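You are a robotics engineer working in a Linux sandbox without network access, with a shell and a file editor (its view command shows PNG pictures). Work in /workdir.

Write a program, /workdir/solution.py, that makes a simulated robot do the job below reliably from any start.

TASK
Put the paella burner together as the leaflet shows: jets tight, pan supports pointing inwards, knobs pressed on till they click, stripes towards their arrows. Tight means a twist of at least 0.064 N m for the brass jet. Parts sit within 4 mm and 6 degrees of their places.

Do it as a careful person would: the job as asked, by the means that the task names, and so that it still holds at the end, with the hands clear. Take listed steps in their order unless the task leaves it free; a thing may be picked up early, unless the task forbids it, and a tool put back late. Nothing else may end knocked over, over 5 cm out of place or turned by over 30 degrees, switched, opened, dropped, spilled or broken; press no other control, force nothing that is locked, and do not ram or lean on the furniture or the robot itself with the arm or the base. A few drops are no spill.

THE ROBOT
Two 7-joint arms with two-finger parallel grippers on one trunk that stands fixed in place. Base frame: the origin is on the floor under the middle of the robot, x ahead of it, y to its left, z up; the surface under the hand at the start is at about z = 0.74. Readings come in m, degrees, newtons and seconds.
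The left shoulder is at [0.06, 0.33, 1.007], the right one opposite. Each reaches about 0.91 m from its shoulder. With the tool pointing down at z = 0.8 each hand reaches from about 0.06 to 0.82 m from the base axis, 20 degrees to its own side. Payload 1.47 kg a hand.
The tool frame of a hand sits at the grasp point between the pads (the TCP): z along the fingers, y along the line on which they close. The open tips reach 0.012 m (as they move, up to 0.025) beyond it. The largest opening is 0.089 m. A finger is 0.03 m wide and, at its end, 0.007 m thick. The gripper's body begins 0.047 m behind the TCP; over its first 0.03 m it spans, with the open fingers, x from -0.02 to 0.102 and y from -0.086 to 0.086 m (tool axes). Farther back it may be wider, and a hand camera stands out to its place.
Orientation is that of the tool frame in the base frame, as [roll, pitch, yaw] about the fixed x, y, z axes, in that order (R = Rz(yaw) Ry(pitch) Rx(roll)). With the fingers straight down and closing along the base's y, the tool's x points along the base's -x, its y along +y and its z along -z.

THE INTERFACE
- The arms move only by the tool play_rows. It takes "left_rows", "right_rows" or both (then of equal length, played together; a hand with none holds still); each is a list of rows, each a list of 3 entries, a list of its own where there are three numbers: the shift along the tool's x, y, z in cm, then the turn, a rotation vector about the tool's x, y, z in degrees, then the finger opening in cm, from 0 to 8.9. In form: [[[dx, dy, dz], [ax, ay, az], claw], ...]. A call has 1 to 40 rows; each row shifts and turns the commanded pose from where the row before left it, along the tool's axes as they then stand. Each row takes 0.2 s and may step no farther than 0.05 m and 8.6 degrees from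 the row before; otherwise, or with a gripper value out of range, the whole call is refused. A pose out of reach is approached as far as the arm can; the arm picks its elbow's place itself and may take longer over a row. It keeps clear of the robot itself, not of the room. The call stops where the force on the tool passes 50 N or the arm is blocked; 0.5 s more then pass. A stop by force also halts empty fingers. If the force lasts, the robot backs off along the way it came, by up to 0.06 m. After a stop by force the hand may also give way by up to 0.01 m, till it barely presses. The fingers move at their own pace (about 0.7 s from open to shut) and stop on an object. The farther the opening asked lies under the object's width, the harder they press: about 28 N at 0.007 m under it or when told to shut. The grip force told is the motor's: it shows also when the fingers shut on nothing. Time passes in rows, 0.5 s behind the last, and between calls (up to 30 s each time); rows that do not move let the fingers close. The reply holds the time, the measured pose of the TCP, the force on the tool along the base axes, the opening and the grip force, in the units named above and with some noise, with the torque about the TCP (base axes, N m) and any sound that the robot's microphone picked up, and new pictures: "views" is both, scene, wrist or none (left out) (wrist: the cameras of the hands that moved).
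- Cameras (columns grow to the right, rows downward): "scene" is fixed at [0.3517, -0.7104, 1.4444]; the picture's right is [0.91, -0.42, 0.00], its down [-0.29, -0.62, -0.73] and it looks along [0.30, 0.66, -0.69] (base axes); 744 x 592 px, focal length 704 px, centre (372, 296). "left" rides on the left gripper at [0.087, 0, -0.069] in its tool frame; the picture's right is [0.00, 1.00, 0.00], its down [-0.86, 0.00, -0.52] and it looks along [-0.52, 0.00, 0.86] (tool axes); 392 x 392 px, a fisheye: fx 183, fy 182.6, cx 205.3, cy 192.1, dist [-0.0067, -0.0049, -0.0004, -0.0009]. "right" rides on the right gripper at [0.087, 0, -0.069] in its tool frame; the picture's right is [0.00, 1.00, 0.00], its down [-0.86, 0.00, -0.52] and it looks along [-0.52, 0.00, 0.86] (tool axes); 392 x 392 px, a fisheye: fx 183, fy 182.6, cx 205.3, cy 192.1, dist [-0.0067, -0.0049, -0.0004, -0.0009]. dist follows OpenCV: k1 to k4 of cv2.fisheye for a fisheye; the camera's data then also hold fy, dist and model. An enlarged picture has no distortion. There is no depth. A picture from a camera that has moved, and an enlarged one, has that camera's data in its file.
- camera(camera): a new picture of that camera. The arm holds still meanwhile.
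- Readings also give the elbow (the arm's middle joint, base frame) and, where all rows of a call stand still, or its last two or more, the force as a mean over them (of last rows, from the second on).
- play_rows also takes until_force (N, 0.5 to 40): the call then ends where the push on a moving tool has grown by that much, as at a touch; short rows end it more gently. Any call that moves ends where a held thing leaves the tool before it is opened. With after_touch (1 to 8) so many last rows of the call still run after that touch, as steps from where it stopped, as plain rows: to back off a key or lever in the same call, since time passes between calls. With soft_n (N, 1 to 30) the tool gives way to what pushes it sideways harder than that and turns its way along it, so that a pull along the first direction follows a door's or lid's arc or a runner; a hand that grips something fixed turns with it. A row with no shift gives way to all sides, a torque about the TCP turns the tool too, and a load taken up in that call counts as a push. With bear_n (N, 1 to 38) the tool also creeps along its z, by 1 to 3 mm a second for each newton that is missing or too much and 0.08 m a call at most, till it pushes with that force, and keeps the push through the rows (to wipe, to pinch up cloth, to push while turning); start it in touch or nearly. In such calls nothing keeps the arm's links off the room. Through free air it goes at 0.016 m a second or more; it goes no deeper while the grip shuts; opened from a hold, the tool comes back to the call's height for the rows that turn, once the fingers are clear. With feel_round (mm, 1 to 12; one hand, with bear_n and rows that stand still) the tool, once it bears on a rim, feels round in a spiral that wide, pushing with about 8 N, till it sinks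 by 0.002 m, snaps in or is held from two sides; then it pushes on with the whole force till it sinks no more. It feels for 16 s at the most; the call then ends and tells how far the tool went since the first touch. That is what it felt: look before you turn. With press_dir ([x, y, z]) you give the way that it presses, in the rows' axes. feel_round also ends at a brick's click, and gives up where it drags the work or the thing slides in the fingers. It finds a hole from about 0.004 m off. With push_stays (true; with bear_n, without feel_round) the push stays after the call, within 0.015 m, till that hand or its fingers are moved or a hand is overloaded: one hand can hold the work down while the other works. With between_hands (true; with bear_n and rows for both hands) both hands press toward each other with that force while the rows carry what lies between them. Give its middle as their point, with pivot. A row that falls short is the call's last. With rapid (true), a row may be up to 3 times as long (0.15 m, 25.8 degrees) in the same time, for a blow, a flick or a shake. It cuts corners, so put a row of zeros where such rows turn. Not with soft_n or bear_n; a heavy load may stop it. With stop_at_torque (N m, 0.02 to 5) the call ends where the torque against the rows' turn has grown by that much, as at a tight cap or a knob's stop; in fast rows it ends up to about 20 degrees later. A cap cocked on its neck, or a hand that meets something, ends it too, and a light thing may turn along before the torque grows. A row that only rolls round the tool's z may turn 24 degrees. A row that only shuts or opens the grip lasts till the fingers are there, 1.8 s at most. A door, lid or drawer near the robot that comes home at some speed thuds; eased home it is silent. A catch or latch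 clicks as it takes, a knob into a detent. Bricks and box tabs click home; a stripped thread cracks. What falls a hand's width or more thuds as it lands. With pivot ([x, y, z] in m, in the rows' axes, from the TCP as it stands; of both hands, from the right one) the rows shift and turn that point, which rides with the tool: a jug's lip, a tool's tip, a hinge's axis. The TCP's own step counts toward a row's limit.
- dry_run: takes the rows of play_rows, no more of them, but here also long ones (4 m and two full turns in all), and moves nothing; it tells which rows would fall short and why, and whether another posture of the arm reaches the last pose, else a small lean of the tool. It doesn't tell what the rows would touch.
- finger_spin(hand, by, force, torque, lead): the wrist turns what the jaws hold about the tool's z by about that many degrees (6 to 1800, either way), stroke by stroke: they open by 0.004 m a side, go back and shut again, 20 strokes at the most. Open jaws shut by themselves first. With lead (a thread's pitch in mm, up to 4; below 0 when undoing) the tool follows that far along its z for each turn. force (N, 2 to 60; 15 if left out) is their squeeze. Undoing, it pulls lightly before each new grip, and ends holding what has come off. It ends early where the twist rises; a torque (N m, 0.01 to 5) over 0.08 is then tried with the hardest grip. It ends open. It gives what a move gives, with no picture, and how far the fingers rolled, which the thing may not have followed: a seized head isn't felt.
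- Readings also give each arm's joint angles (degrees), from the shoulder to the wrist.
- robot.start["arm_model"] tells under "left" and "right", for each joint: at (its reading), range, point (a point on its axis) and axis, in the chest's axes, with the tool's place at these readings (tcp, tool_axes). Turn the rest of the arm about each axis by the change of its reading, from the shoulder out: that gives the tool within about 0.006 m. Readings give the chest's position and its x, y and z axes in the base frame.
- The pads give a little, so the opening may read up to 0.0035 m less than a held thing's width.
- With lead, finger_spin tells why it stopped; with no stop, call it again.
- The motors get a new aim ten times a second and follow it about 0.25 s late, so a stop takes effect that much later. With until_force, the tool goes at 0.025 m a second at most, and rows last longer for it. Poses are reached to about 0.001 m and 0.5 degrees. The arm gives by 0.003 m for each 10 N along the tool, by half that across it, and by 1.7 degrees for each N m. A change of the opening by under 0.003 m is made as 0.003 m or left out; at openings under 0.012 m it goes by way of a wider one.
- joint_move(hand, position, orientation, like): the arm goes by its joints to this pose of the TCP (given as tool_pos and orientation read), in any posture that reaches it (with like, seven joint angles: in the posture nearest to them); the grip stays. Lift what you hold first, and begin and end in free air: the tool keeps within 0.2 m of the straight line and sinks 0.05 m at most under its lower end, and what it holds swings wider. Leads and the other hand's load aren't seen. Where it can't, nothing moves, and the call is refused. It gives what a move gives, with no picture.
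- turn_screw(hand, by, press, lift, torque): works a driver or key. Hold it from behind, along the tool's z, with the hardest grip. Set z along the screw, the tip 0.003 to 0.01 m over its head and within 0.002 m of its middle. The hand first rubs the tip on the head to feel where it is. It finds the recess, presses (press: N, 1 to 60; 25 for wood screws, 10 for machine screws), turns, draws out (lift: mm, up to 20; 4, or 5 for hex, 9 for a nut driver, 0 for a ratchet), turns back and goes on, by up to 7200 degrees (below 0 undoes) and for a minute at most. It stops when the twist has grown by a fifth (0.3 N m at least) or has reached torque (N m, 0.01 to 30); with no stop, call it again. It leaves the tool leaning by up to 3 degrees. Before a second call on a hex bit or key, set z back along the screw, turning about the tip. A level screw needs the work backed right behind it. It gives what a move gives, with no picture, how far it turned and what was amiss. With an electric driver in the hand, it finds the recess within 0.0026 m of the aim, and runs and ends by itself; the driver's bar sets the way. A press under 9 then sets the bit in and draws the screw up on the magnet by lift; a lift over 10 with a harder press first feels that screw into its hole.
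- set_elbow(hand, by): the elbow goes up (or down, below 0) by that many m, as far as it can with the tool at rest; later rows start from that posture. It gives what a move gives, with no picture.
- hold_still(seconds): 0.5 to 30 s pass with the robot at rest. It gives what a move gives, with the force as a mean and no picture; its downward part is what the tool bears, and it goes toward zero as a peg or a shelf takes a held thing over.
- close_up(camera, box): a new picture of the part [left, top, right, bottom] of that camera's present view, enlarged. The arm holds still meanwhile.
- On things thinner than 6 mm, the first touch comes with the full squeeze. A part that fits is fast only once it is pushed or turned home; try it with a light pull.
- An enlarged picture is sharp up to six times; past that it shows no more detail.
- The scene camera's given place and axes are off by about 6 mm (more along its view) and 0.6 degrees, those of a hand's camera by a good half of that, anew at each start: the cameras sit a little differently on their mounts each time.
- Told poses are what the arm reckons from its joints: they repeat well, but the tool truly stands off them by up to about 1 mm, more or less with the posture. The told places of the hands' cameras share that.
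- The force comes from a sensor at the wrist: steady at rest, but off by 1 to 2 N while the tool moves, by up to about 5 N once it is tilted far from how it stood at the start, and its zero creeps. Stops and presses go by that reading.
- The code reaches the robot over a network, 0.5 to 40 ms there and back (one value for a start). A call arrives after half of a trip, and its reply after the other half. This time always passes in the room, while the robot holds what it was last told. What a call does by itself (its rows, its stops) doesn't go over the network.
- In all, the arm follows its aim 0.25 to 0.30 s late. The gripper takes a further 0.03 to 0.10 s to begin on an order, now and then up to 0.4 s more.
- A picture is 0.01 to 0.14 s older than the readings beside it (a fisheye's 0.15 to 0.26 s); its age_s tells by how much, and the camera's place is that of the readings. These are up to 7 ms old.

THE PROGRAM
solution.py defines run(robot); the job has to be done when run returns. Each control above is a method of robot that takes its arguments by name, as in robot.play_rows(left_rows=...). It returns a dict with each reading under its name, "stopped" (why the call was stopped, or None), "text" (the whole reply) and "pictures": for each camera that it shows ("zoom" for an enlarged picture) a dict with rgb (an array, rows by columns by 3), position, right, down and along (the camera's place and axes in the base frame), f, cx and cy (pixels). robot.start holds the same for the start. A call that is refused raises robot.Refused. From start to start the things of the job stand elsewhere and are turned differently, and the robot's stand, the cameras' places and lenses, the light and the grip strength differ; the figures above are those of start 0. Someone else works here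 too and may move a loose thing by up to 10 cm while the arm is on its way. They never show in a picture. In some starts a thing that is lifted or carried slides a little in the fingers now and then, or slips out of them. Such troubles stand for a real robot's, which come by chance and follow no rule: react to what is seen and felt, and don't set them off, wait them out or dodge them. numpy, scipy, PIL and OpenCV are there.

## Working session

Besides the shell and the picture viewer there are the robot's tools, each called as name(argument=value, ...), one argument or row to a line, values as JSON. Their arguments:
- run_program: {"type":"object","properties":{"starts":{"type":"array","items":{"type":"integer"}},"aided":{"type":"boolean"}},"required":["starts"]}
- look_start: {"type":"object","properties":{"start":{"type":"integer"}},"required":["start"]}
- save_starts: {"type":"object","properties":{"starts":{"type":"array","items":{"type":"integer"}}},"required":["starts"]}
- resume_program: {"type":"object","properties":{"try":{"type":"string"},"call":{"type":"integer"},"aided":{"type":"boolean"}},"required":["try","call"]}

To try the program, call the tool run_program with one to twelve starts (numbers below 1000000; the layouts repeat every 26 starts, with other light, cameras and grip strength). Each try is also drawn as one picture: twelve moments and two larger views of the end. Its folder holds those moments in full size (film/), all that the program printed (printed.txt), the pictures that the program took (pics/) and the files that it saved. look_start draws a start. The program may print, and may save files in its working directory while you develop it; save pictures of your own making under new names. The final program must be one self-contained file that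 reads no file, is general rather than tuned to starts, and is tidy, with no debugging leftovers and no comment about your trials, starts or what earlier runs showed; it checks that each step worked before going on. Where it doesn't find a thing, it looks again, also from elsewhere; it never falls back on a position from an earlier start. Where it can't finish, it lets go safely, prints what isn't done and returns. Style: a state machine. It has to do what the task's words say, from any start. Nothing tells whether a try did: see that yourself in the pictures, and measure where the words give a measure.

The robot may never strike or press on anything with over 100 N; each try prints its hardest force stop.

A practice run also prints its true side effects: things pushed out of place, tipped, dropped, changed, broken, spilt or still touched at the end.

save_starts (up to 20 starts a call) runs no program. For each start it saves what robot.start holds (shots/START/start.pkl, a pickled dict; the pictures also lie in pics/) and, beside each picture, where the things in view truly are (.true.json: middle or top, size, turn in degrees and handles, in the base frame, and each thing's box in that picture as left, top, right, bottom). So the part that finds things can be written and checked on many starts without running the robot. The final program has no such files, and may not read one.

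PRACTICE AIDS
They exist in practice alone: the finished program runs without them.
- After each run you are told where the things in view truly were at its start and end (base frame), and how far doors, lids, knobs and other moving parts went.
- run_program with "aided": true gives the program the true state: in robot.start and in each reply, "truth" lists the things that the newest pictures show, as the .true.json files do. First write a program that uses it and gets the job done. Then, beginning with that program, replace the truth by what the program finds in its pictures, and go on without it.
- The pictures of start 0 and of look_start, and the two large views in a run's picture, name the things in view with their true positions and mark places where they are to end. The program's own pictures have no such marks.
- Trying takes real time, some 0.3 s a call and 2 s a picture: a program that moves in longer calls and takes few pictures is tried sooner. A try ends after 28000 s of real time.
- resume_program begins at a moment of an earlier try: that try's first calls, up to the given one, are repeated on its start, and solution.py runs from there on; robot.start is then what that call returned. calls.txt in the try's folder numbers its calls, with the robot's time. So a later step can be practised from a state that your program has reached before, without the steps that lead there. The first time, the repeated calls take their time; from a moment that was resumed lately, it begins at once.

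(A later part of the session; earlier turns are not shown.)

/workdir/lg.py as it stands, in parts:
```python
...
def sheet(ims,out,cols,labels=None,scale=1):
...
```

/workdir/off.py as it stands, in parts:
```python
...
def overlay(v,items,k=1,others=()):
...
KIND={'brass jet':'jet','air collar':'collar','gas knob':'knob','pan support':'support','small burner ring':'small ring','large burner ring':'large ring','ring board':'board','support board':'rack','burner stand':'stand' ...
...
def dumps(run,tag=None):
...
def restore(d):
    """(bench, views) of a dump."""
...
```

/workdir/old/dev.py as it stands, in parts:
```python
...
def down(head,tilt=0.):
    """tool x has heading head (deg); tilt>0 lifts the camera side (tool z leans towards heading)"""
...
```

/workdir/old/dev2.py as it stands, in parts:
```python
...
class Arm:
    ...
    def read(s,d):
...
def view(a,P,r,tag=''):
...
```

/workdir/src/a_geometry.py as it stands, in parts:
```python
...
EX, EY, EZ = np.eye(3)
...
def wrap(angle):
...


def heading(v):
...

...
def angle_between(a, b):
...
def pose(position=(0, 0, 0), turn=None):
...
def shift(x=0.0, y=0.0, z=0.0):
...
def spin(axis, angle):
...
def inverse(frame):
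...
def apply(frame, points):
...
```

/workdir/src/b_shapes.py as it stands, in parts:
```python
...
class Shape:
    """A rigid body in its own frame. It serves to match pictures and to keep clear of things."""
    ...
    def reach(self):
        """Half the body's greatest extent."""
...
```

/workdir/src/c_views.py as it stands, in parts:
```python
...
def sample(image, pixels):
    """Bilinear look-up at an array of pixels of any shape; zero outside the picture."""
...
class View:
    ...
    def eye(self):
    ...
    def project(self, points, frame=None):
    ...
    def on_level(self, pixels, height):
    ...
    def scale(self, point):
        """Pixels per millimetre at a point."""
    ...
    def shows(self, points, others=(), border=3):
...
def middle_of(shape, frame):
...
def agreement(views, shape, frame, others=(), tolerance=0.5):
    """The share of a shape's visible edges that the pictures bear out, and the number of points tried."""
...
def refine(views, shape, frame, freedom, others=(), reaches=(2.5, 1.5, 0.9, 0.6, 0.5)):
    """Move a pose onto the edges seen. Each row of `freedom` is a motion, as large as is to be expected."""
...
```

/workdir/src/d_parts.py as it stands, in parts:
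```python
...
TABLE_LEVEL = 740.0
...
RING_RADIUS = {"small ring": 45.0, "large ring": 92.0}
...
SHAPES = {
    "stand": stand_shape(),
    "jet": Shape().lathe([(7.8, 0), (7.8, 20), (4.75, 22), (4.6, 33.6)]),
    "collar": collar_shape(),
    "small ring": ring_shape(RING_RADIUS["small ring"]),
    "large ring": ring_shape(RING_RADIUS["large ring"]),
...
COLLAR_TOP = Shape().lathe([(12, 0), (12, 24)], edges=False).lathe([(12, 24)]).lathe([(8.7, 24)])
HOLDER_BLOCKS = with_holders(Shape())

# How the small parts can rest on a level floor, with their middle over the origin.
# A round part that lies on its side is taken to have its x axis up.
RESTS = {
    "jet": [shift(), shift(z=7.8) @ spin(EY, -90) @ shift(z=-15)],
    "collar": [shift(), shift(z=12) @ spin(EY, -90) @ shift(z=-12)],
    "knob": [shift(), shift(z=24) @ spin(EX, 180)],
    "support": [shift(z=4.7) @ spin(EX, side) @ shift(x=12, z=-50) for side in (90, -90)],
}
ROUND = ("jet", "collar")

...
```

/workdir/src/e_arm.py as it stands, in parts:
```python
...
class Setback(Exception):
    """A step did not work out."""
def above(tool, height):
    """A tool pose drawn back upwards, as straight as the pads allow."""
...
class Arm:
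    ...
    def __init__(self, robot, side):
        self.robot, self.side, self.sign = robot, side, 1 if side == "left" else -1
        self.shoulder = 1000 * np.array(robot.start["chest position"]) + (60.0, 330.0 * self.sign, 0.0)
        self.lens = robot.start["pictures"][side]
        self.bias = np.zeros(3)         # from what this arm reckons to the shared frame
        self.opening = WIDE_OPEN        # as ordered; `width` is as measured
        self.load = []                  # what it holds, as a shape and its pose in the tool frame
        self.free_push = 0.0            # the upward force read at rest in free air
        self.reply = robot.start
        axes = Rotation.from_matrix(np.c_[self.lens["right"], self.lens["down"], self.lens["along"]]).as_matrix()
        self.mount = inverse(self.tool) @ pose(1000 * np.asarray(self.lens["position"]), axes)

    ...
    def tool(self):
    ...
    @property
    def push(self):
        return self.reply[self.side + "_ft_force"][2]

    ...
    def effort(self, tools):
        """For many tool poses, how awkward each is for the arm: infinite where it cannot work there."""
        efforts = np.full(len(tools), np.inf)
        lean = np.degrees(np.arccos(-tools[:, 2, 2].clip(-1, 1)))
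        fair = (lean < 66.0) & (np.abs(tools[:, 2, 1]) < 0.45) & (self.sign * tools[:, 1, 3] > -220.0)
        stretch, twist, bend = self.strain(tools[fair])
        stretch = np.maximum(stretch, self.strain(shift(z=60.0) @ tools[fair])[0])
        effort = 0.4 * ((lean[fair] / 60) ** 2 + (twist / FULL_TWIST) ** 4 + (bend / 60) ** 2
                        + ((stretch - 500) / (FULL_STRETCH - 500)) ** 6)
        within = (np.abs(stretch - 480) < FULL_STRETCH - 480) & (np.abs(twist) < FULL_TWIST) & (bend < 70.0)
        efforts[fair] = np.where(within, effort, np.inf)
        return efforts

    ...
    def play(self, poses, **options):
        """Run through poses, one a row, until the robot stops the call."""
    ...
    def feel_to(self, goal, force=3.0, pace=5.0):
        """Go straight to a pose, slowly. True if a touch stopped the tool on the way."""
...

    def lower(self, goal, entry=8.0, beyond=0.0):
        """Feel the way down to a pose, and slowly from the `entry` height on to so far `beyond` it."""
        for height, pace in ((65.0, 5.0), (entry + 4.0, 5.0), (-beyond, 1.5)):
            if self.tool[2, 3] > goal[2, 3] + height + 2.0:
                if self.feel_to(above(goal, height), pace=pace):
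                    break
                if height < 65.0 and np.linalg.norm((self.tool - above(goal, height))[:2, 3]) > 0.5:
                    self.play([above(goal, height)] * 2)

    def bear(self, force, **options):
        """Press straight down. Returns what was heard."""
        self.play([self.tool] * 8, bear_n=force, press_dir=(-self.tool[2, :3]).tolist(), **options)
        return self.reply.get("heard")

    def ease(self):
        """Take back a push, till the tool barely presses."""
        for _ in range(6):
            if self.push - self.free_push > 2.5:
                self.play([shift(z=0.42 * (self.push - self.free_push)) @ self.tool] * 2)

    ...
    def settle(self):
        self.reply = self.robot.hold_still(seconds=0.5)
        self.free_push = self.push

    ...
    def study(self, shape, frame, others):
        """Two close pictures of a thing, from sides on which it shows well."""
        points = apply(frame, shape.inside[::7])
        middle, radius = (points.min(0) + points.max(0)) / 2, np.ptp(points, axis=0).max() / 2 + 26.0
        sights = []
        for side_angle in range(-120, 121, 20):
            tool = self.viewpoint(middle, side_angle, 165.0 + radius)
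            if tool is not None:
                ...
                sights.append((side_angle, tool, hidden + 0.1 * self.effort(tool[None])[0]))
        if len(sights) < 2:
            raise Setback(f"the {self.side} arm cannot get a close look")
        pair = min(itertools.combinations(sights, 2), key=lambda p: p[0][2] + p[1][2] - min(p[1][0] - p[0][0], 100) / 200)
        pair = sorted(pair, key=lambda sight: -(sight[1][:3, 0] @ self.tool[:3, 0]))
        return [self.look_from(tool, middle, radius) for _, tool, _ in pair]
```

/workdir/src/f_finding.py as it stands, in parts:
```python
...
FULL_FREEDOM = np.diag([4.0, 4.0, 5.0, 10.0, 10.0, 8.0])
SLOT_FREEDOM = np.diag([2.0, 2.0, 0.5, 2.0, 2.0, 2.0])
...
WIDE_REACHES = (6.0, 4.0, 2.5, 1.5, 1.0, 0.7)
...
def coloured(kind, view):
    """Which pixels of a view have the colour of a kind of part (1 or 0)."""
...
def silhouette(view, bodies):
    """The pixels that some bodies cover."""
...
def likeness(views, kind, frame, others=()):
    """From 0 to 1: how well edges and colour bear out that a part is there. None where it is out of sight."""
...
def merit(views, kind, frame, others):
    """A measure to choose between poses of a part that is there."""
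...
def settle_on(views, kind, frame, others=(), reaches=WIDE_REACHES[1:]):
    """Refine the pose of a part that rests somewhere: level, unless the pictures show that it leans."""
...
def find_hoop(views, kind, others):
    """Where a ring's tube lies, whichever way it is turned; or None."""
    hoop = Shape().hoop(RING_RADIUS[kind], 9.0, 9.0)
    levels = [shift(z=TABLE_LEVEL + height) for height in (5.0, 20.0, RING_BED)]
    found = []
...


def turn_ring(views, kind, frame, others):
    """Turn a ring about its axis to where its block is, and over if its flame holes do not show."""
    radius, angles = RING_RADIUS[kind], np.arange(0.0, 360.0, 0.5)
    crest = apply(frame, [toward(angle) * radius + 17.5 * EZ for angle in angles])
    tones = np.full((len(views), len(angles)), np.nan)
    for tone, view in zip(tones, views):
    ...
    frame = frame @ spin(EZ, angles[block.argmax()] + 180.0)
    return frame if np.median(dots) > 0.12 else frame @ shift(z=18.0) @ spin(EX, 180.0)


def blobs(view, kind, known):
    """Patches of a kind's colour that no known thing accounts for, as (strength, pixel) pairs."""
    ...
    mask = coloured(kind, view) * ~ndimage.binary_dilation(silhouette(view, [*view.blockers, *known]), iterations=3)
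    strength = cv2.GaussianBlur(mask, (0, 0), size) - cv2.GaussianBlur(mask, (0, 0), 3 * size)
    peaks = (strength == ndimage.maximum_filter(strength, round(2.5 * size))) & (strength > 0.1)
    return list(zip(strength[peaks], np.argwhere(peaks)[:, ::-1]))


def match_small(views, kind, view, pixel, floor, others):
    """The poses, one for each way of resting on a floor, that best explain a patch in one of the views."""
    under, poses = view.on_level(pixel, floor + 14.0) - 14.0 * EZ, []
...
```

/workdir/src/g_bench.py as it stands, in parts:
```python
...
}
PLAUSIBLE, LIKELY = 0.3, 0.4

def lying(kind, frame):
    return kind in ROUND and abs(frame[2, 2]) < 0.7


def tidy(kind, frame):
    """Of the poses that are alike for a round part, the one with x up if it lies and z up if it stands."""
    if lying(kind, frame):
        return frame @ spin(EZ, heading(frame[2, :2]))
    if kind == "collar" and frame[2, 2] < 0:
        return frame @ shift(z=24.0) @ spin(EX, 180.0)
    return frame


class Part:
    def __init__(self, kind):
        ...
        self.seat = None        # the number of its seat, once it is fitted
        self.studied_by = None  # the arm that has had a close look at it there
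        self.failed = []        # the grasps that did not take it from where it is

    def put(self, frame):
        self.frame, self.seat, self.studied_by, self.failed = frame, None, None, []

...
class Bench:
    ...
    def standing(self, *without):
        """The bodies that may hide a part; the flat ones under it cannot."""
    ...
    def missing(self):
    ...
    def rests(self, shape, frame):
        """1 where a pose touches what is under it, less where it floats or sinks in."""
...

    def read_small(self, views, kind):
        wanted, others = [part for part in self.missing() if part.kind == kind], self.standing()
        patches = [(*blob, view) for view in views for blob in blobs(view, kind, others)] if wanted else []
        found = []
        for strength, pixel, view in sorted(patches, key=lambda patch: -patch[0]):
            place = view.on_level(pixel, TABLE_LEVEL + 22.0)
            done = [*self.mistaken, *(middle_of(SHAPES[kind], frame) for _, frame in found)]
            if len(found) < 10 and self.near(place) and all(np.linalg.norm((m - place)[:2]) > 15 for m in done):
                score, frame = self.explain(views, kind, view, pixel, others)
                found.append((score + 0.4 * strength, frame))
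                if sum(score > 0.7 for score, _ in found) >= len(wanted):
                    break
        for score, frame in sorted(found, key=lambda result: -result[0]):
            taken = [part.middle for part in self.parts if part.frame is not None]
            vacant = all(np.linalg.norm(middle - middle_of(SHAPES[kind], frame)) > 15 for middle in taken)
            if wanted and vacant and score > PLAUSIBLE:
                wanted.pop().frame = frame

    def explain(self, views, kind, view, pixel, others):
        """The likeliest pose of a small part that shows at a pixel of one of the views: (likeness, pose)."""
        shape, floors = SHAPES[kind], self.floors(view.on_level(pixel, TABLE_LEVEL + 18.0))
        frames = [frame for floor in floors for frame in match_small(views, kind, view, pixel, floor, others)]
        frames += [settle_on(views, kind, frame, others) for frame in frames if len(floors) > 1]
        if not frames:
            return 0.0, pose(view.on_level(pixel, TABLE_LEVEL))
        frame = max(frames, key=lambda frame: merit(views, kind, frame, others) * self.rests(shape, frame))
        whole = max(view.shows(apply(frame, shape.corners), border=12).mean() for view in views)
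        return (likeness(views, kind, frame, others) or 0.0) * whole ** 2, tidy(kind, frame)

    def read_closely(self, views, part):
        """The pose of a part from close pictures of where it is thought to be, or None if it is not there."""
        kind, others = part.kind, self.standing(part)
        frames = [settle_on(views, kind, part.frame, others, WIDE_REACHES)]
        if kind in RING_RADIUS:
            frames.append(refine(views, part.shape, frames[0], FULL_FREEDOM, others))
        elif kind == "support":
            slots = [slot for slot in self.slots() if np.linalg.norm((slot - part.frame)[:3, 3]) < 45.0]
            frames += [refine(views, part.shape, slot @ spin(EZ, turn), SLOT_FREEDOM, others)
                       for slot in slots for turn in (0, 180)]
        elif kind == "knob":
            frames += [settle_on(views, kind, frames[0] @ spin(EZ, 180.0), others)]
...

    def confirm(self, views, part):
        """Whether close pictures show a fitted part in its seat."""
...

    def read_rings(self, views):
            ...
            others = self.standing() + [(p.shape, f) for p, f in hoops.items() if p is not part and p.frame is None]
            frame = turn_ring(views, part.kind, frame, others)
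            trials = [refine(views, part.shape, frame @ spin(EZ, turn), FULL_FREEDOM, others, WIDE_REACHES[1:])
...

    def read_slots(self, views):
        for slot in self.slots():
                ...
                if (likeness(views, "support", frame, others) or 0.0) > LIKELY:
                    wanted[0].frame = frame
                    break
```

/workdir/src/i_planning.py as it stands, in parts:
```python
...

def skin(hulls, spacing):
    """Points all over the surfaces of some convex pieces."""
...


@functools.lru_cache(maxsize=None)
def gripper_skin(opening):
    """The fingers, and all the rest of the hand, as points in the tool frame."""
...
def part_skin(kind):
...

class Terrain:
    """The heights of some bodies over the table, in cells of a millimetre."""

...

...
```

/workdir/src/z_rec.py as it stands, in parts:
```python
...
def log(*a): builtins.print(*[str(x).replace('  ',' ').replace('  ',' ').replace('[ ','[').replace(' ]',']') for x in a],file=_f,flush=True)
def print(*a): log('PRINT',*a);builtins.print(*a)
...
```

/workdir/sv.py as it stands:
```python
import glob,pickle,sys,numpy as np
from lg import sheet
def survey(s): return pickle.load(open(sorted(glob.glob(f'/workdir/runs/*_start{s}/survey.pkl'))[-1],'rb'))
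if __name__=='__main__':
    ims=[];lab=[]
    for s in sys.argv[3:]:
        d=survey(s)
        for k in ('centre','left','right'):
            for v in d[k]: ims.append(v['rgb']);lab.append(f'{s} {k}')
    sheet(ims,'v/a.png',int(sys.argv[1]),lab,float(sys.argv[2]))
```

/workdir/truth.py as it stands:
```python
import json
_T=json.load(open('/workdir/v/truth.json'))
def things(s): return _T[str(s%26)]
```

```bash
cd /workdir && python - <<'E'
import re,glob
for f in sorted(glob.glob('runs/02[12]_*/log.txt')):
    kind=None;o=[]
    for l in open(f):
        if 'PICK' in l: kind=l.split()[3:6]
        m=re.match(r' HOLD d \[(.*?)\] r \[(.*?)\] agree \[(.*?),.*TRUTH d\[(.*?)\] t(\d+)',l)
        if m and kind[0]=='support': o.append(f"{kind[2]}:{m[4].split()[2]}")
    print(f.split('/')[1],*o)
E
cat > /tmp/a4.py <<'E'
exec(open('/workdir/off.py').read())
ims=[]
for run,pick in (('021_start16',lambda d:d['kind']=='support'),('022_start5',lambda d:'ring' in d['kind']),('022_start9',lambda d:d['kind']=='support')):
    for d in dumps(run,'hold'):
        if pick(d):
            b,V=restore(d);T=[t for t in d['truth'] if KIND.get(t['name'])==d['kind']]
            f=d['tool']@d['prior'];c=apply(f,[-24,0,38] if d['kind']=='support' else [0,0,9])
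            e=min((np.array(t['centre'])*1000-c for t in T),key=np.linalg.norm)
            if np.abs(e).max()>3: ims.append(overlay(V[0],[(SHAPES[d['kind']],f)]));print(run,e)
sheet(ims[:2]+ims[-4:],'v/a.png',3,scale=1.2)
E
python /tmp/a4.py
```

```text
021_start16 g4:-0.5 g3:-0. g14:-0.9 g3:-0.8 g14:-0.3 g15:-0.7 g15:-2.3 g17:-1.6 g17:-6.2 g17:-0.9 g5:-0.2 g19:-6.3 g19:-5.8 g19:-5.4 g17:-1.9 g16:-0.6 g17:-0.3
021_start2 g3:-0.8 g4:-0.9 g21:-1.9 g17:-0.6 g24:-0.9 g17:-0.9
021_start25 g4:-0.9 g3:-0.1 g10:-0.7 g10:-1.3
021_start4 g5:-0.8 g15:-1.2 g10:-0.1 g10:0.1
022_start0
022_start14
022_start17 g17:-0.3
022_start21
022_start22 g5:-0.8 g15:-1.2 g10:-0.1
022_start3
022_start5 g5:-0.4 g15:-1.4 g10:-0.3 g10:-0.5
022_start6 g15:-0.8 g13:-0.7 g10:-1.2 g4:-0.1 g8:0.1 g10:-1.6
022_start7 g3:-1.2 g23:-2.1 g17:-0.3 g2:-0.9 g15:-0.7
022_start9 g4:0.2 g23:-5.6 g19:-0.8 g24:-1.2 g17:-2.1
021_start16 [ 0.1 -0.5 -6.2]
021_start16 [-2.7  1.9 -6.3]
021_start16 [-0.9  0.6 -5.8]
021_start16 [-0.1  1.5 -5.4]
022_start5 [ 1.   5.  -0.4]
022_start5 [ 0.2  2.5 -5. ]
022_start9 [-0.5 -0.7 -5.6]
```

View /workdir/v/a.png

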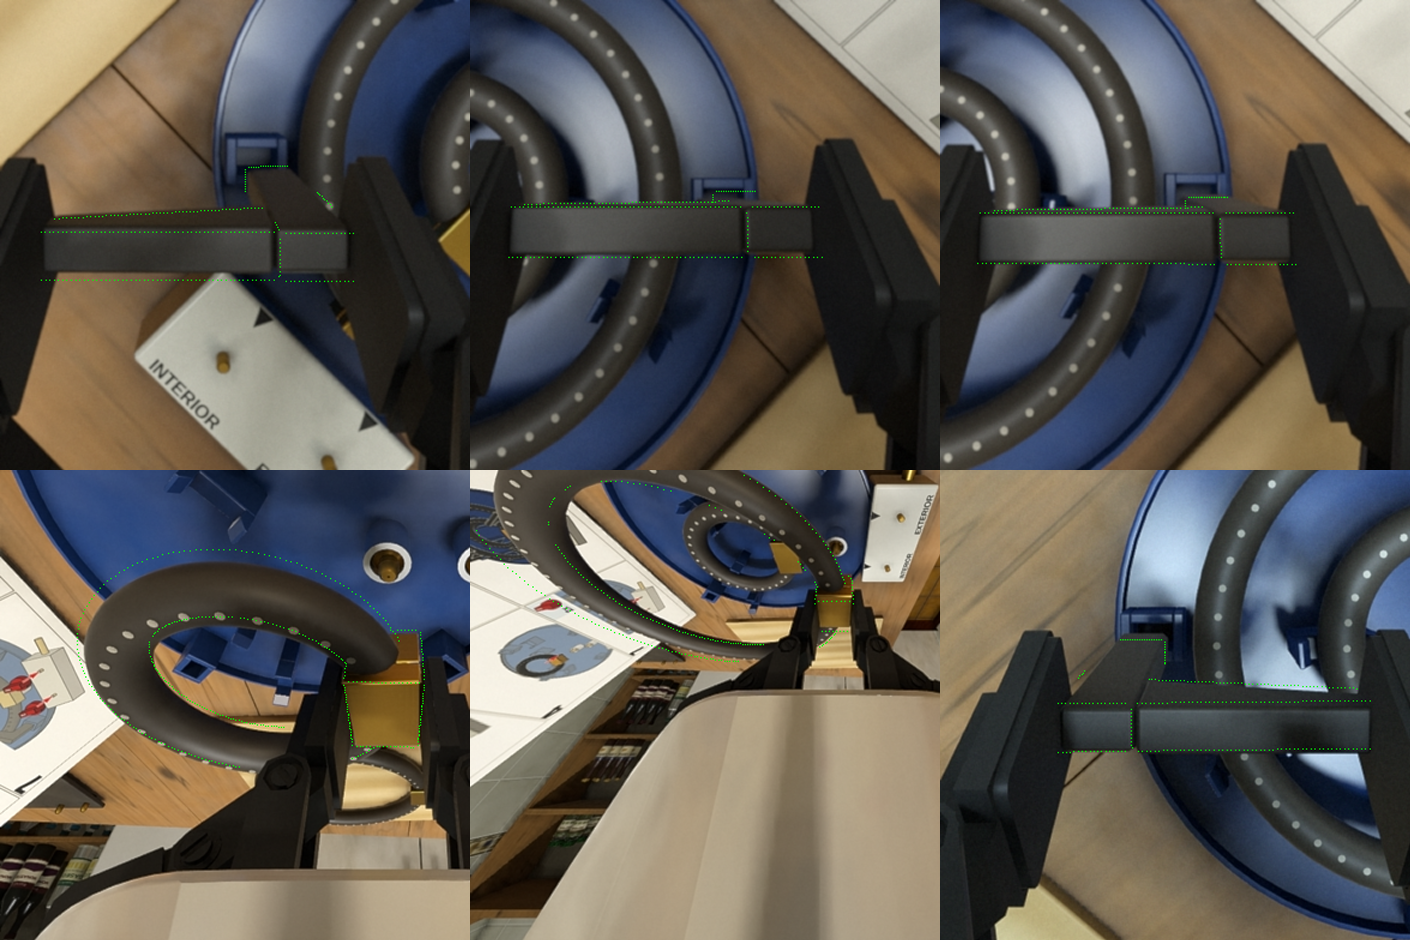

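```bash
cd /workdir && cat > /tmp/h1.py <<'E'
exec(open('/workdir/off.py').read())
import collections
def find_held(views, kind, frame, tool):
    shape, (x, y, z) = SHAPES[kind], tool[:3, :3].T
    lever, sway = middle_of(shape, frame) - tool[:3, 3], SW if kind in RING_RADIUS else 0.3
    freedom = [[*slide, 0, 0, 0] for slide in (FX * x, 0.3 * y, FZ * z)]
    freedom += [[*np.cross(np.radians(turn), lever), *turn] for turn in (sway * x, FP * y, sway * z)]
    reaches = WIDE_REACHES[1 if kind in RING_RADIUS else 2:]+(0.5,)
    found = [refine(views, shape, shift(z=-slid) @ frame, freedom, (), reaches) for slid in (0, 4, 8, 12)]
    return max(found, key=lambda f: agreement(views, shape, f,tolerance=TOL)[0] - PR * np.linalg.norm((f - tool@inverse(tool)@frame)[:3, 3]))
SW,FX,FZ,FP,PR,TOL=3,1.5,3,3,0.01,0.5
if len(sys.argv)>1: exec(sys.argv[1])
R=collections.defaultdict(list)
for run in sorted(glob.glob('runs/02[12]_*')):
    for d in dumps(run[5:],'hold'):
        b,V=restore(d);k=d['kind'];T=[t for t in d['truth'] if KIND.get(t['name'])==k]
        if not T: continue
        c={'jet':[0,0,17],'collar':[0,0,12],'knob':[0,0,12],'support':[-24,0,38]}.get(k,[0,0,9])
        f0=d['tool']@d['prior'];t=min(T,key=lambda t:np.linalg.norm(np.array(t['centre'])*1000-apply(f0,c)))
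        if np.linalg.norm(np.array(t['centre'])*1000-apply(f0,c))>20: continue
        f=find_held(V,k,f0,d['tool'])
        e=[np.array(t['centre'])*1000-apply(g,c) for g in (f0,d['tool']@d['result'],f)]
        a=agreement(V,SHAPES[k],f)[0]
        R[k[-4:]].append([np.linalg.norm(x[:2]) for x in e]+[abs(x[2]) for x in e]+[a])
        if np.abs(e[2]).max()>2.6 or np.abs(e[0]).max()>3.5: print(run[9:],d['n'],k,e[0],e[2],round(a,2),round(angle_between(f[:3,2],EZ)),t['tilt'])
for k,r in R.items():
    r=np.array(r);print(k,len(r),'xy rms nominal/old/new',np.sqrt((r[:,:3]**2).mean(0)).round(2).tolist(),'z',np.sqrt((r[:,3:6]**2).mean(0)).round(2).tolist(),'agree min/med',r[:,6].min().round(2),np.median(r[:,6]).round(2))
E
time python /tmp/h1.py
```

```text
start16 413 support [ 1.7  2.5 -0.8] [2.  2.8 0.9] 0.85 1 2
start16 544 support [ 0.1 -0.5 -6.2] [ 0.5  0.  -2.3] 0.78 1 2
start16 635 support [-2.7  1.9 -6.3] [-2.7  1.9  5. ] 0.77 1 5
start16 645 support [-0.9  0.6 -5.8] [-0.5  1.  -1.5] 0.77 2 2
start16 655 support [-0.1  1.5 -5.4] [-0.4  1.2 -1.4] 0.75 1 2
start25 372 small ring [0.9 2.  0.3] [3.6 2.2 2.3] 0.6 1 1
start5 205 jet [-3.4  0.9  1.9] [-3.3  0.9 -0.1] 0.79 1 0
start5 320 small ring [ 1.   5.  -0.4] [0.7 0.6 0. ] 0.71 1 1
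start5 349 large ring [ 0.2  2.5 -5. ] [0.3 1.3 0.1] 0.71 1 1
start5 378 support [ 1.9  2.6 -0.4] [1.3 2.1 7. ] 0.72 2 2
start6 77 jet [1.2 3.9 0.8] [ 1.6  3.6 -0.1] 0.3 90 86
start6 376 small ring [ 1.3  4.  -0.1] [1.1 0.2 0.1] 0.69 1 0
start7 316 small ring [ 1.2 -3.8 -0.8] [ 0.9 -1.2  0.2] 0.79 1 1
start9 475 support [-0.5 -0.7 -5.6] [-0.5 -0.7 -3.9] 0.66 3 3
start9 507 support [ 0.  -0.5 -0.8] [-0.2 -0.8  6.6] 0.88 2 1
start9 569 support [ 0.3 -1.3 -2.1] [ 0.7 -1.8  4. ] 0.8 2 1
jet 68 xy rms nominal/old/new [1.08, 1.17, 1.11] z [0.63, 0.63, 0.57] agree min/med 0.3 0.78
llar 26 xy rms nominal/old/new [1.01, 0.94, 0.9] z [0.86, 0.68, 0.63] agree min/med 0.9 0.98
ring 22 xy rms nominal/old/new [2.11, 2.03, 1.37] z [1.37, 1.12, 0.71] agree min/med 0.6 0.7
port 55 xy rms nominal/old/new [1.52, 1.47, 1.47] z [2.01, 1.85, 1.99] agree min/med 0.57 0.79
knob 17 xy rms nominal/old/new [0.96, 1.0, 1.01] z [0.59, 0.48, 0.5] agree min/med 0.87 0.95
real	0m21.769s
user	0m19.627s
sys	0m0.308s
```

```bash
cd /workdir && cp -r src old/src_022
python - <<'E'
import re
def sub(path, old, new, count=1):
    s=open(path).read(); assert old in s, (path, old[:60]); open(path,'w').write(s.replace(old,new,count))
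# ---- parts
sub('src/d_parts.py','''# How the small parts can rest on a level floor, with their middle over the origin.
# A round part that lies on its side is taken to have its x axis up.
RESTS = {
    "jet": [shift(), shift(z=7.8) @ spin(EY, -90) @ shift(z=-15)],
    "collar": [shift(), shift(z=12) @ spin(EY, -90) @ shift(z=-12)],
    "knob": [shift(), shift(z=24) @ spin(EX, 180)],
    "support": [shift(z=4.7) @ spin(EX, side) @ shift(x=12, z=-50) for side in (90, -90)],
}
''','''
def resting(kind, *turns):
    """A part's poses when it is turned in these ways and rests on a level floor, over the origin."""
    clouds = [apply(turn, SHAPES[kind].corners) for turn in turns]
    return [shift(*-(cloud.min(0) + cloud.max(0))[:2] / 2, -cloud[:, 2].min()) @ turn for cloud, turn in zip(clouds, turns)]


# The usual rests of the small parts. A round part that lies on its side is taken to have its x axis up.
RESTS = {
    "jet": resting("jet", shift(), spin(EY, -90)),
    "collar": resting("collar", shift(), spin(EY, -90)),
    "knob": resting("knob", shift(), spin(EX, 124), spin(EX, -124), spin(EX, 180)),
    "support": resting("support", spin(EX, 90), spin(EX, -90), spin(EY, 90)),
}
''')
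# ---- arm
p='src/e_arm.py'
sub(p,"self.free_push = 0.0            # the upward force read at rest in free air","self.idle_force = np.zeros(3)   # the force read at rest in free air")
sub(p,'''    def push(self):
        return self.reply[self.side + "_ft_force"][2]''','''    def force(self):
        return np.array(self.reply[self.side + "_ft_force"])''')
sub(p,"self.free_push = self.push","self.idle_force = self.force")
sub(p,'''    def lower(self, goal, entry=8.0, beyond=0.0):
        """Feel the way down to a pose, and slowly from the `entry` height on to so far `beyond` it."""
        for height, pace in ((65.0, 5.0), (entry + 4.0, 5.0), (-beyond, 1.5)):
            if self.tool[2, 3] > goal[2, 3] + height + 2.0:
                if self.feel_to(above(goal, height), pace=pace):''','''    def lower(self, goal, entry, beyond=0.0, force=3.0):
        """Feel the way down to a pose, and slowly from the `entry` height on to so far `beyond` it."""
        for height, pace in ((65.0, 5.0), (entry + 7.0, 5.0), (-beyond, 1.5)):
            if self.tool[2, 3] > goal[2, 3] + height + 2.0:
                if self.feel_to(above(goal, height), force, pace):''')
sub(p,'''        """Press straight down. Returns what was heard."""
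        self.play([self.tool] * 8, bear_n=force, press_dir=(-self.tool[2, :3]).tolist(), **options)
        return self.reply.get("heard")
''','''        """Press straight down till the tool goes no deeper. True if a sound was heard."""
        heard = False
        for _ in range(5):
            level = self.tool[2, 3]
            self.play([self.tool] * 8, bear_n=force, press_dir=(-self.tool[2, :3]).tolist(), **options)
            heard |= bool(self.reply.get("heard"))
            if options or self.tool[2, 3] > level - 2.5:
                break
        return heard
''')
sub(p,'''        """Take back a push, till the tool barely presses."""
        for _ in range(6):
            if self.push - self.free_push > 2.5:
                self.play([shift(z=0.42 * (self.push - self.free_push)) @ self.tool] * 2)''','''        """Give way to what pushes on the tool, till it barely presses."""
        for _ in range(6):
            if np.linalg.norm(self.force - self.idle_force) > 3.0:
                self.play([pose(0.42 * (self.force - self.idle_force)) @ self.tool] * 3)''')
sub(p,"(np.abs(tools[:, 2, 1]) < 0.45)","(np.abs(tools[:, 2, 1]) < 0.6)")
sub(p,'''        if len(sights) < 2:
            raise Setback(f"the {self.side} arm cannot get a close look")
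        pair = min(itertools.combinations(sights, 2), key=lambda p: p[0][2] + p[1][2] - min(p[1][0] - p[0][0], 100) / 200)
''','''        pair = min(itertools.combinations(sights, 2), default=[],
                   key=lambda pair: pair[0][2] + pair[1][2] - min(pair[1][0] - pair[0][0], 100) / 200)
''')
sub(p,'"""Two close pictures of a thing, from sides on which it shows well."""','"""Two close pictures of a thing, from sides on which it shows well; none if it is out of reach."""')
# ---- finding
p='src/f_finding.py'
sub(p,'''    strength = cv2.GaussianBlur(mask, (0, 0), size) - cv2.GaussianBlur(mask, (0, 0), 3 * size)
''','''    strength = cv2.GaussianBlur(mask, (0, 0), size) - cv2.GaussianBlur(mask, (0, 0), 3 * size)
    if kind == "collar":
        radius = np.hypot(*np.ogrid[-36:37, -36:37]) * (view.eye[2] - TABLE_LEVEL - 32.0) / view.focal
        bore, top, round_it = (cv2.filter2D(mask, -1, zone / zone.sum()) for zone in
                               (radius < 7.0, np.abs(radius - 10.4) < 1.3, np.abs(radius - 16.0) < 2.0))
        strength = np.maximum(strength, top - np.maximum(bore, round_it))
''')
s=open(p).read()
s+='''

def match_tumbled(views, kind, view, pixel, floor, others):
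    """Like `match_small`, at any tilt: random poses, bred for how well they lie on the part's colour."""
    shape, chance = SHAPES[kind], np.random.default_rng(0)
    centre = middle_of(shape, np.eye(4))
    points = chance.permutation(part_skin(kind))[:80] - centre
    place, fields = view.on_level(pixel, floor + 20.0), []
    for each in views:
        taken = silhouette(each, [*each.blockers, *(body for body in others if body[0] is not SHAPES["stand"])])
        apart = cv2.distanceTransform((taken | (coloured(kind, each) == 0)).astype(np.uint8), cv2.DIST_L2, 3)
        fields.append(np.maximum(np.exp(-apart / each.scale(place) / 4.0), 0.6 * taken).astype(np.float32))

    def fitness(turns, middles):
        cloud = np.einsum("nij,pj->npi", turns.as_matrix(), points) + middles[:, None]
        sunk = (floor - 12.0 - cloud[..., 2].min(1)).clip(0)
        return sum(sample(field, each.project(cloud)).mean(1) for field, each in zip(fields, views)) - 0.05 * sunk

    turns = Rotation.from_quat(chance.normal(size=(6000, 4)))
    middles = view.on_level(pixel, floor + chance.uniform(5, 50, (6000, 1))) + chance.normal(0, shape.reach / 3, (6000, 3))
    best = np.argsort(-fitness(turns, middles))[:40]
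    for spread in np.geomspace(0.25, 0.03, 9):
        parents = np.repeat(best, 40)
        noise = chance.normal(0, spread, (len(parents), 6)) * (np.arange(len(parents)) % 40 > 0)[:, None]
        turns, middles = Rotation.from_rotvec(noise[:, :3]) * turns[parents], middles[parents] + 20.0 * noise[:, 3:]
        scores = fitness(turns, middles)
        best = scores.reshape(-1, 40).argmax(1) + np.arange(0, len(parents), 40)
    frames = [pose(middles[n], turns[n].as_matrix()) @ pose(-centre) for n in best[np.argsort(-scores[best])[:10]]]
    return [refine(views, shape, frame, FULL_FREEDOM, others, WIDE_REACHES[1:]) for frame in frames]


def find_held(views, kind, frame, tool):
    """The pose of a part in the fingers, where it may have slid down or turned a little."""
    shape, (x, y, z) = SHAPES[kind], tool[:3, :3].T
    lever, sway = middle_of(shape, frame) - tool[:3, 3], 3.0 if kind in RING_RADIUS else 0.3
    freedom = [[*slide, 0, 0, 0] for slide in (1.5 * x, 0.3 * y, 3.0 * z)]
    freedom += [[*np.cross(np.radians(turn), lever), *turn] for turn in (sway * x, 3.0 * y, sway * z)]
    reaches = (*WIDE_REACHES[1 if kind in RING_RADIUS else 2:], 0.5)
    found = [refine(views, shape, shift(z=-slid) @ frame, freedom, (), reaches) for slid in (0, 4, 8, 12)]
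    return max(found, key=lambda f: agreement(views, shape, f)[0] - 0.02 * np.linalg.norm((f - frame)[:3, 3]))
'''
open(p,'w').write(s)
# skin helpers move up to the parts
p='src/i_planning.py'
s=open(p).read()
a=s.index('def skin(');b=s.index('@functools.lru_cache(maxsize=None)\ndef gripper_skin');skin=s[a:b]
c=s.index('@functools.lru_cache(maxsize=None)\ndef part_skin');d=s.index('class Terrain');part=s[c:d]
open(p,'w').write(s[:a]+s[b:c]+s[d:])
open('src/b_shapes.py','a').write('\n\n'+skin.rstrip()+'\n')
sub('src/d_parts.py','def resting(',part+'def resting(')
E
cat > /tmp/a5.py <<'E'
exec(open('/workdir/off.py').read())
D=[d for d in dumps('022_start22','parts')];ims=[]
for d in D[1:3]:
    b,V=restore(d)
    for p in b.parts:
        if p.kind=='support' and p.seat is None and p.frame is not None and p.frame[2,2]<.9:p.frame=None
    others=b.standing()
    P=sorted([(*bl,v) for v in V for bl in blobs(v,'support',others) if np.linalg.norm(v.on_level(bl[1],762)[:2]-(655,-308))<60],key=lambda p:-p[0])
    for st,px,v in P[:2]:
        t=time.time();F=match_tumbled(V,'support',v,px,750,others);f=max(F,key=lambda f:merit(V,'support',f,others))
        print(round(st,2),round(time.time()-t,1),[round(merit(V,'support',f,others),2) for f in F],likeness(V,'support',f,others),angle_between(f[:3,2],EZ),middle_of(SHAPES['support'],f))
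        u=v.project(middle_of(SHAPES['support'],f)).astype(int);ims.append(overlay(v,[(SHAPES['support'],f)],2)[max(0,2*u[1]-180):2*u[1]+180,2*u[0]-180:2*u[0]+180])
sheet(ims,'v/a.png',4)
E
python /tmp/a5.py
```

```text
0.22 1.3 [1.18, 1.1, 1.2, 1.24, 1.32, 1.47, 1.2, 1.18, 1.34, 1.04] 0.8044692737430168 30.96191009156288 [ 653.8 -305.6  779.3]
0.2 1.4 [1.22, 1.19, 1.26, 1.17, 1.07, 1.47, 1.48, 1.05, 0.98, 1.17] 0.7837837837837838 61.99537009217355 [ 651.  -298.8  779.8]
0.23 2.3 [1.56, 1.55, 1.03, 1.55, 1.54, 1.54, 1.55, 1.55, 1.12, 1.54] 0.9113924050632911 52.563787287718974 [ 651.6 -301.2  773.8]
0.15 2.3 [0.88, 0.96, 0.91, 1.55, 1.08, 0.97, 1.54, 1.26, 0.91, 1.55] 0.9071729957805907 52.556748398323876 [ 651.6 -301.3  773.9]
```

```bash
cd /workdir && cat > /tmp/ed.py <<'E'
def sub(path, old, new, count=1):
    path='/workdir/src/'+path
    s=open(path).read(); assert old in s, (path, old[:70]); open(path,'w').write(s.replace(old,new,count))
def between(path, start, end, new):
    path='/workdir/src/'+path
    s=open(path).read(); a=s.index(start); b=s.index(end,a) if end else len(s); open(path,'w').write(s[:a]+new+s[b:])
E
python - <<'E'
exec(open('/tmp/ed.py').read())
p='g_bench.py'
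sub(p,"PLAUSIBLE, LIKELY = 0.3, 0.4","PLAUSIBLE, LIKELY, SURE = 0.3, 0.4, 0.6")
between(p,'    def read_small(','    def confirm(','''    def read_small(self, views, kind):
        wanted, others = [part for part in self.missing() if part.kind == kind], self.standing()
        patches = [(*blob, view) for view in views for blob in blobs(view, kind, others)] if wanted else []
        found = []
        for match, most in ((match_small, 14), (match_tumbled, 4)):
            tried = [*self.mistaken, *(middle_of(SHAPES[kind], frame) for score, frame in found if score > SURE)]
            most += len(found)
            for _, pixel, view in sorted(patches, key=lambda patch: -patch[0]):
                place = view.on_level(pixel, TABLE_LEVEL + 22.0)
                enough = len(found) >= most or sum(score > SURE for score, _ in found) >= len(wanted)
                if not enough and self.near(place) and all(np.linalg.norm((t - place)[:2]) > 15.0 for t in tried):
                    found.append(self.explain(views, kind, view, pixel, others, match))
                    tried += [middle_of(SHAPES[kind], found[-1][1])] * bool(found[-1][0] > LIKELY)
        for score, frame in sorted(found, key=lambda result: -result[0]):
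            taken = [*self.mistaken, *(part.middle for part in self.parts if part.frame is not None)]
            vacant = all(np.linalg.norm(middle - middle_of(SHAPES[kind], frame)) > 15.0 for middle in taken)
            if wanted and vacant and score > PLAUSIBLE:
                wanted.pop().put(frame, sure=score > SURE)

    def explain(self, views, kind, view, pixel, others, match):
        """The likeliest pose of a small part that shows at a pixel of one of the views: (likeness, pose)."""
        shape, floors = SHAPES[kind], self.floors(view.on_level(pixel, TABLE_LEVEL + 18.0))
        floors = floors if match is match_small else [min(floors)]
        frames = [frame for floor in floors for frame in match(views, kind, view, pixel, floor, others)]
        frames += [settle_on(views, kind, frame, others) for frame in frames if len(floors) > 1]
        if not frames:
            return 0.0, pose(view.on_level(pixel, TABLE_LEVEL))
        frame = max(frames, key=lambda frame: merit(views, kind, frame, others) * self.rests(shape, frame))
        whole = max(view.shows(apply(frame, shape.corners), border=12).mean() for view in views)
        return (likeness(views, kind, frame, others) or 0.0) * whole ** 2, tidy(kind, frame)

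    def read_closely(self, views, part):
        """The pose of a part from close pictures of where it is thought to be, or None if it is not there."""
        kind, others = part.kind, self.standing(part)
        frames = [settle_on(views, kind, part.frame, others, WIDE_REACHES)]
        if kind in RING_RADIUS:
            hoop = refine(views, HOOPS[kind], frames[0], FULL_FREEDOM, others, WIDE_REACHES[2:])
            frames = [turn_ring(views, kind, hoop, others)]
        elif kind == "support":
            slots = [slot for slot in self.slots() if np.linalg.norm((slot - part.frame)[:3, 3]) < 45.0]
            frames += [refine(views, part.shape, slot @ spin(EZ, turn), SLOT_FREEDOM, others)
                       for slot in slots for turn in (0, 180)]

        def best():
            return max(frames, key=lambda frame: merit(views, kind, frame, others))

        for match in (match_small, match_tumbled) if kind in RESTS else ():
            if match is match_small and kind in ROUND or (likeness(views, kind, best(), others) or 0.0) < 0.7:
                frames += [self.explain(views, kind, v, v.project(part.middle), others, match)[1] for v in views]
        if kind == "knob":
            frames = [best(), settle_on(views, kind, best() @ spin(EZ, 180.0), others)]
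        return tidy(kind, best()) if (likeness(views, kind, best(), others) or 0.0) > LIKELY else None

''')
between(p,'            frame = turn_ring(views, part.kind, frame, others)','    def read_slots','''            part.put(turn_ring(views, part.kind, frame, others))

''')
sub(p,'''        self.studied_by = None  # the arm''','''        self.sure = False       # whether it was seen there beyond doubt
        self.studied_by = None  # the arm''')
sub(p,'''    def put(self, frame):
        self.frame, self.seat, self.studied_by, self.failed = frame, None, None, []''','''    def put(self, frame, sure=True):
        self.frame, self.seat, self.sure, self.studied_by, self.failed = frame, None, sure, None, []''')
sub(p,"wanted[0].frame = frame","wanted[0].put(frame)")
sub(p,'''    if lying(kind, frame):
        return frame @ spin(EZ, heading(frame[2, :2]))
    if kind == "collar" and frame[2, 2] < 0:
        return frame @ shift(z=24.0) @ spin(EX, 180.0)
    return frame''','''    if kind == "collar" and frame[2, 2] < -0.5:
        frame = frame @ shift(z=24.0) @ spin(EX, 180.0)
    return frame @ spin(EZ, heading(frame[2, :2])) if lying(kind, frame) else frame''')
sub(p,"return kind in ROUND and abs(frame[2, 2]) < 0.7","return kind in ROUND and frame[2, 2] < 0.9")
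p='f_finding.py'
sub(p,"    hoop = Shape().hoop(RING_RADIUS[kind], 9.0, 9.0)\n    levels","    hoop = HOOPS[kind]\n    levels")
sub('d_parts.py',"HOLDER_BLOCKS =","HOOPS = {kind: Shape().hoop(radius, 9.0, 9.0) for kind, radius in RING_RADIUS.items()}\nHOLDER_BLOCKS =")
sub(p,'''    return frame if np.median(dots) > 0.12 else frame @ shift(z=18.0) @ spin(EX, 180.0)
''','''    frame = frame if np.median(dots) > 0.12 else frame @ shift(z=18.0) @ spin(EX, 180.0)
    trials = [refine(views, SHAPES[kind], frame @ spin(EZ, turn), FULL_FREEDOM, others, (*WIDE_REACHES[1:], 0.5))
              for turn in (0, -8, 8)]
    return max(trials, key=lambda trial: agreement(views, SHAPES[kind], trial, others)[0])
''')
sub(p,'''    radius, angles = RING_RADIUS[kind], np.arange(0.0, 360.0, 0.5)
''','''    radius, angles = RING_RADIUS[kind], np.arange(0.0, 360.0, 0.5)
    frame = frame if frame[2, 2] > 0 else frame @ shift(z=18.0) @ spin(EX, 180.0)
''')
E
cat > /tmp/s1.py <<'E'
# re-run all recorded close studies offline
exec(open('/workdir/off.py').read())
import collections
R=collections.defaultdict(list);pat=sys.argv[1];kinds=sys.argv[2].split(',');half=int(sys.argv[3]) if len(sys.argv)>3 else None
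C={'jet':[0,0,17],'collar':[0,0,12],'knob':[0,0,12],'support':[-24,0,38]}
for i,run in enumerate(sorted(glob.glob('runs/'+pat))):
    if half is not None and i%2!=half: continue
    for d in dumps(run[5:],'study'):
        k=d['parts'][d['part']][0]
        if k[-4:] not in kinds: continue
        b,V=restore(d);p=b.parts[d['part']];t0=time.time();f=b.read_closely(V,p);dt=time.time()-t0
        T=[t for t in d['truth'] if KIND.get(t['name'])==k];c=C.get(k,[0,0,9])
        near=lambda g:min(T,key=lambda t:np.linalg.norm(np.array(t['centre'])*1000-apply(g,c))) if T else None
        t=near(p.frame if f is None else f);e=np.array(t['centre'])*1000-apply(p.frame if f is None else f,c) if t else np.full(3,999.)
        if f is None:
            if np.linalg.norm(e)<25: print(run[5:],d['n'],k,'MISSED',e)
            continue
        ya=wrap(t['yaw']+90-heading(f[:3,0])) if t and k not in ROUND else 0
        lk=likeness(V,k,f,b.standing(p));R[k].append([np.linalg.norm(e),abs(ya),lk,dt])
        if np.linalg.norm(e)>3 or abs(ya)>3 or lk<0.6: print(run[5:],d['n'],k,e,'yaw',round(ya,1),'tilt',round(angle_between(f[:3,2],EZ)),t and t['tilt'],'like',round(lk,2))
for k,r in R.items(): r=np.array(r);print(k,len(r),'median',np.median(r,0).round(2).tolist(),'min like',r[:,2].min().round(2),'max t',r[:,3].max().round(1))
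E
(python /tmp/s1.py '02[12]_*' ring,knob > /tmp/o1 2>&1 &  python /tmp/s1.py '02[12]_*' jet,llar,port > /tmp/o2 2>&1; wait); cat /tmp/o1 /tmp/o2 | cut -c1-150 | head -70
```

```text
021_start2 284 small ring [1.7 0.3 0.1] yaw 129.5 tilt 0 0 like 0.66
small ring 12 median [1.39, 0.53, 0.92, 1.0] min like 0.66 max t 1.1
large ring 39 median [1.0, 0.26, 0.85, 0.94] min like 0.7 max t 1.1
knob 17 median [0.62, 0.34, 0.96, 0.92] min like 0.91 max t 1.1
021_start16 321 support [-0.1 -0.1 -0.1] yaw 89.8 tilt 0 1 like 0.96
021_start16 348 support [-0.  -0.2 -0.9] yaw 89.9 tilt 0 2 like 0.95
021_start16 375 support [-0.7 -0.1  0. ] yaw 89.7 tilt 0 1 like 0.95
021_start16 401 support [ 0.2 -0.9 -1.2] yaw 89.9 tilt 0 2 like 0.96
021_start16 428 support [ 1.  -0.5 -1.1] yaw 89.7 tilt 1 2 like 0.96
021_start16 454 support [-0.7 -0.4 -0.8] yaw 89.8 tilt 0 2 like 0.94
021_start16 480 support [ 0.3 -0.2 -0.9] yaw 89.5 tilt 0 2 like 0.97
021_start16 486 support [ 0.4 -1.  -1.7] yaw 90.0 tilt 1 2 like 0.96
021_start16 513 support [-0.4 -0.  -1.1] yaw 89.7 tilt 1 2 like 0.98
021_start16 558 support [ 0.7  0.7 -1.2] yaw 89.9 tilt 2 2 like 0.97
021_start16 581 support [ 1.8  1.  -1.1] yaw 89.8 tilt 0 3 like 0.95
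021_start16 611 support [-0.5  0.7  0.1] yaw 90.0 tilt 1 1 like 0.96
021_start16 617 support [ 0.   0.  -0.9] yaw 90.0 tilt 1 2 like 0.96
021_start16 676 support [ 0.1 -0.2 -1. ] yaw 89.7 tilt 0 2 like 0.97
021_start16 699 support [ 0.5  0.4 -0.9] yaw 89.4 tilt 1 3 like 0.95
021_start16 730 support [-0.  -0.2 -0.9] yaw 89.7 tilt 0 2 like 0.96
021_start16 742 support [-0.1  0.  -0.9] yaw 89.9 tilt 0 2 like 0.98
021_start16 786 support [-0.5 -0.5 -0.8] yaw 89.7 tilt 1 2 like 1.0
021_start2 343 support [ 0.3 -0.1  0.1] yaw 90.1 tilt 1 1 like 0.96
021_start2 370 support [-0.2 -0.8 -0.5] yaw 90.0 tilt 1 1 like 0.93
021_start2 393 support [ 2.2  1.3 -2.3] yaw 89.3 tilt 0 3 like 0.66
021_start2 423 support [ 1.2 -1.4 -0.9] yaw 89.6 tilt 1 2 like 0.98
021_start2 452 support [ 0.5 -0.1 -0.9] yaw 89.8 tilt 1 2 like 0.95
021_start2 483 support [ 0.6 -0.8 -1. ] yaw 89.9 tilt 1 2 like 0.96
021_start25 436 support [-0.3 -1.9  0. ] yaw 89.5 tilt 1 1 like 0.97
021_start25 466 support [ 0.2 -2.1  0. ] yaw 89.6 tilt 0 1 like 0.97
021_start25 496 support [ 0.1 -1.3 -0.2] yaw 90.2 tilt 1 1 like 0.92
021_start25 524 support [ 0.5 -1.9  0.2] yaw 89.8 tilt 1 2 like 0.95
021_start4 325 support [ 0.2 -1.  -0.1] yaw 89.7 tilt 0 1 like 0.94
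021_start4 355 support [ 0.4 -0.4  0.1] yaw 89.9 tilt 1 1 like 0.94
021_start4 385 support [ 0.1 -0.3 -0.8] yaw 90.0 tilt 1 2 like 0.95
021_start4 416 support [-0.7 -0.9 -1. ] yaw 90.0 tilt 1 2 like 0.99
022_start17 152 support [-0.4 -1.2 -0. ] yaw 90.2 tilt 0 1 like 0.99
022_start17 334 collar [-171.8  252.    24.4] yaw 0 tilt 82 0 like 0.45
022_start17 352 collar [-171.5  252.3   24.6] yaw 0 tilt 84 0 like 0.5
022_start22 350 support [-0.2 -0.6  0.2] yaw 89.7 tilt 1 1 like 0.97
022_start22 376 support [-0.2 -1.2 -0.1] yaw 89.8 tilt 1 2 like 0.82
022_start22 387 support [-0.6 -1.   0.3] yaw 89.7 tilt 1 2 like 0.98
022_start22 416 support [-0.2 -1.1 -0.9] yaw 89.6 tilt 1 2 like 0.98
022_start22 422 support [  3.2   7.5 -26.2] yaw -72.5 tilt 128 2 like 0.58
022_start5 366 support [-0.4 -1.  -1.1] yaw 90.5 tilt 0 2 like 0.96
022_start5 396 support [-0.1  0.   0.1] yaw 89.8 tilt 1 2 like 0.98
022_start5 424 support [-0.3 -0.1 -0.8] yaw 90.1 tilt 1 2 like 0.91
022_start5 454 support [-0.1 -0.9 -1. ] yaw 90.2 tilt 0 2 like 0.94
022_start6 153 support [0.4 0.1 0.1] yaw 89.6 tilt 1 1 like 0.98
022_start6 186 jet [  3.2 -67.6   1.3] yaw 0 tilt 21 90 like 0.58
022_start6 210 support [ 0.2 -0.1  0.1] yaw 89.6 tilt 0 2 like 0.98
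022_start6 420 support [ 0.2  0.3 -1.3] yaw 90.4 tilt 2 3 like 0.94
022_start6 447 support [ 0.3  0.9 -0.6] yaw 90.4 tilt 2 3 like 0.65
022_start6 479 support [-0.3 -0.3 -1. ] yaw 90.2 tilt 1 2 like 0.97
022_start6 506 support [ 0.1 -0.2 -1. ] yaw 90.1 tilt 1 2 like 0.95
022_start7 149 support [-0.1 -1.9 -0.3] yaw 90.1 tilt 0 1 like 0.96
022_start7 361 support [ 2.3  1.9 -1.5] yaw 89.7 tilt 1 3 like 0.94
022_start7 395 support [-0.3 -1.4  0.1] yaw 90.0 tilt 1 1 like 0.99
022_start7 423 support [-0.2 -2.4 -1. ] yaw 90.2 tilt 0 2 like 0.97
022_start7 454 support [ 0.1 -2.1 -0.9] yaw 89.8 tilt 1 2 like 0.98
022_start9 149 support [-0.4 -0.3  0. ] yaw 90.1 tilt 1 1 like 0.95
022_start9 464 support [ 1.2  1.8 -2. ] yaw 89.6 tilt 0 3 like 0.88
022_start9 495 support [-0.6 -0.7 -1. ] yaw 89.8 tilt 1 2 like 0.99
022_start9 524 support [-0.6 -0.8 -1.1] yaw 90.0 tilt 1 2 like 0.95
022_start9 556 support [ 0.3 -0.9 -2. ] yaw 90.0 tilt 1 2 like 0.97
jet 77 median [0.77, 0.0, 0.9, 2.09] min like 0.58 max t 5.4
collar 30 median [1.04, 0.0, 1.0, 2.27] min like 0.45 max t 5.4
support 58 median [1.22, 89.84, 0.96, 0.9] min like 0.58 max t 9.2
```

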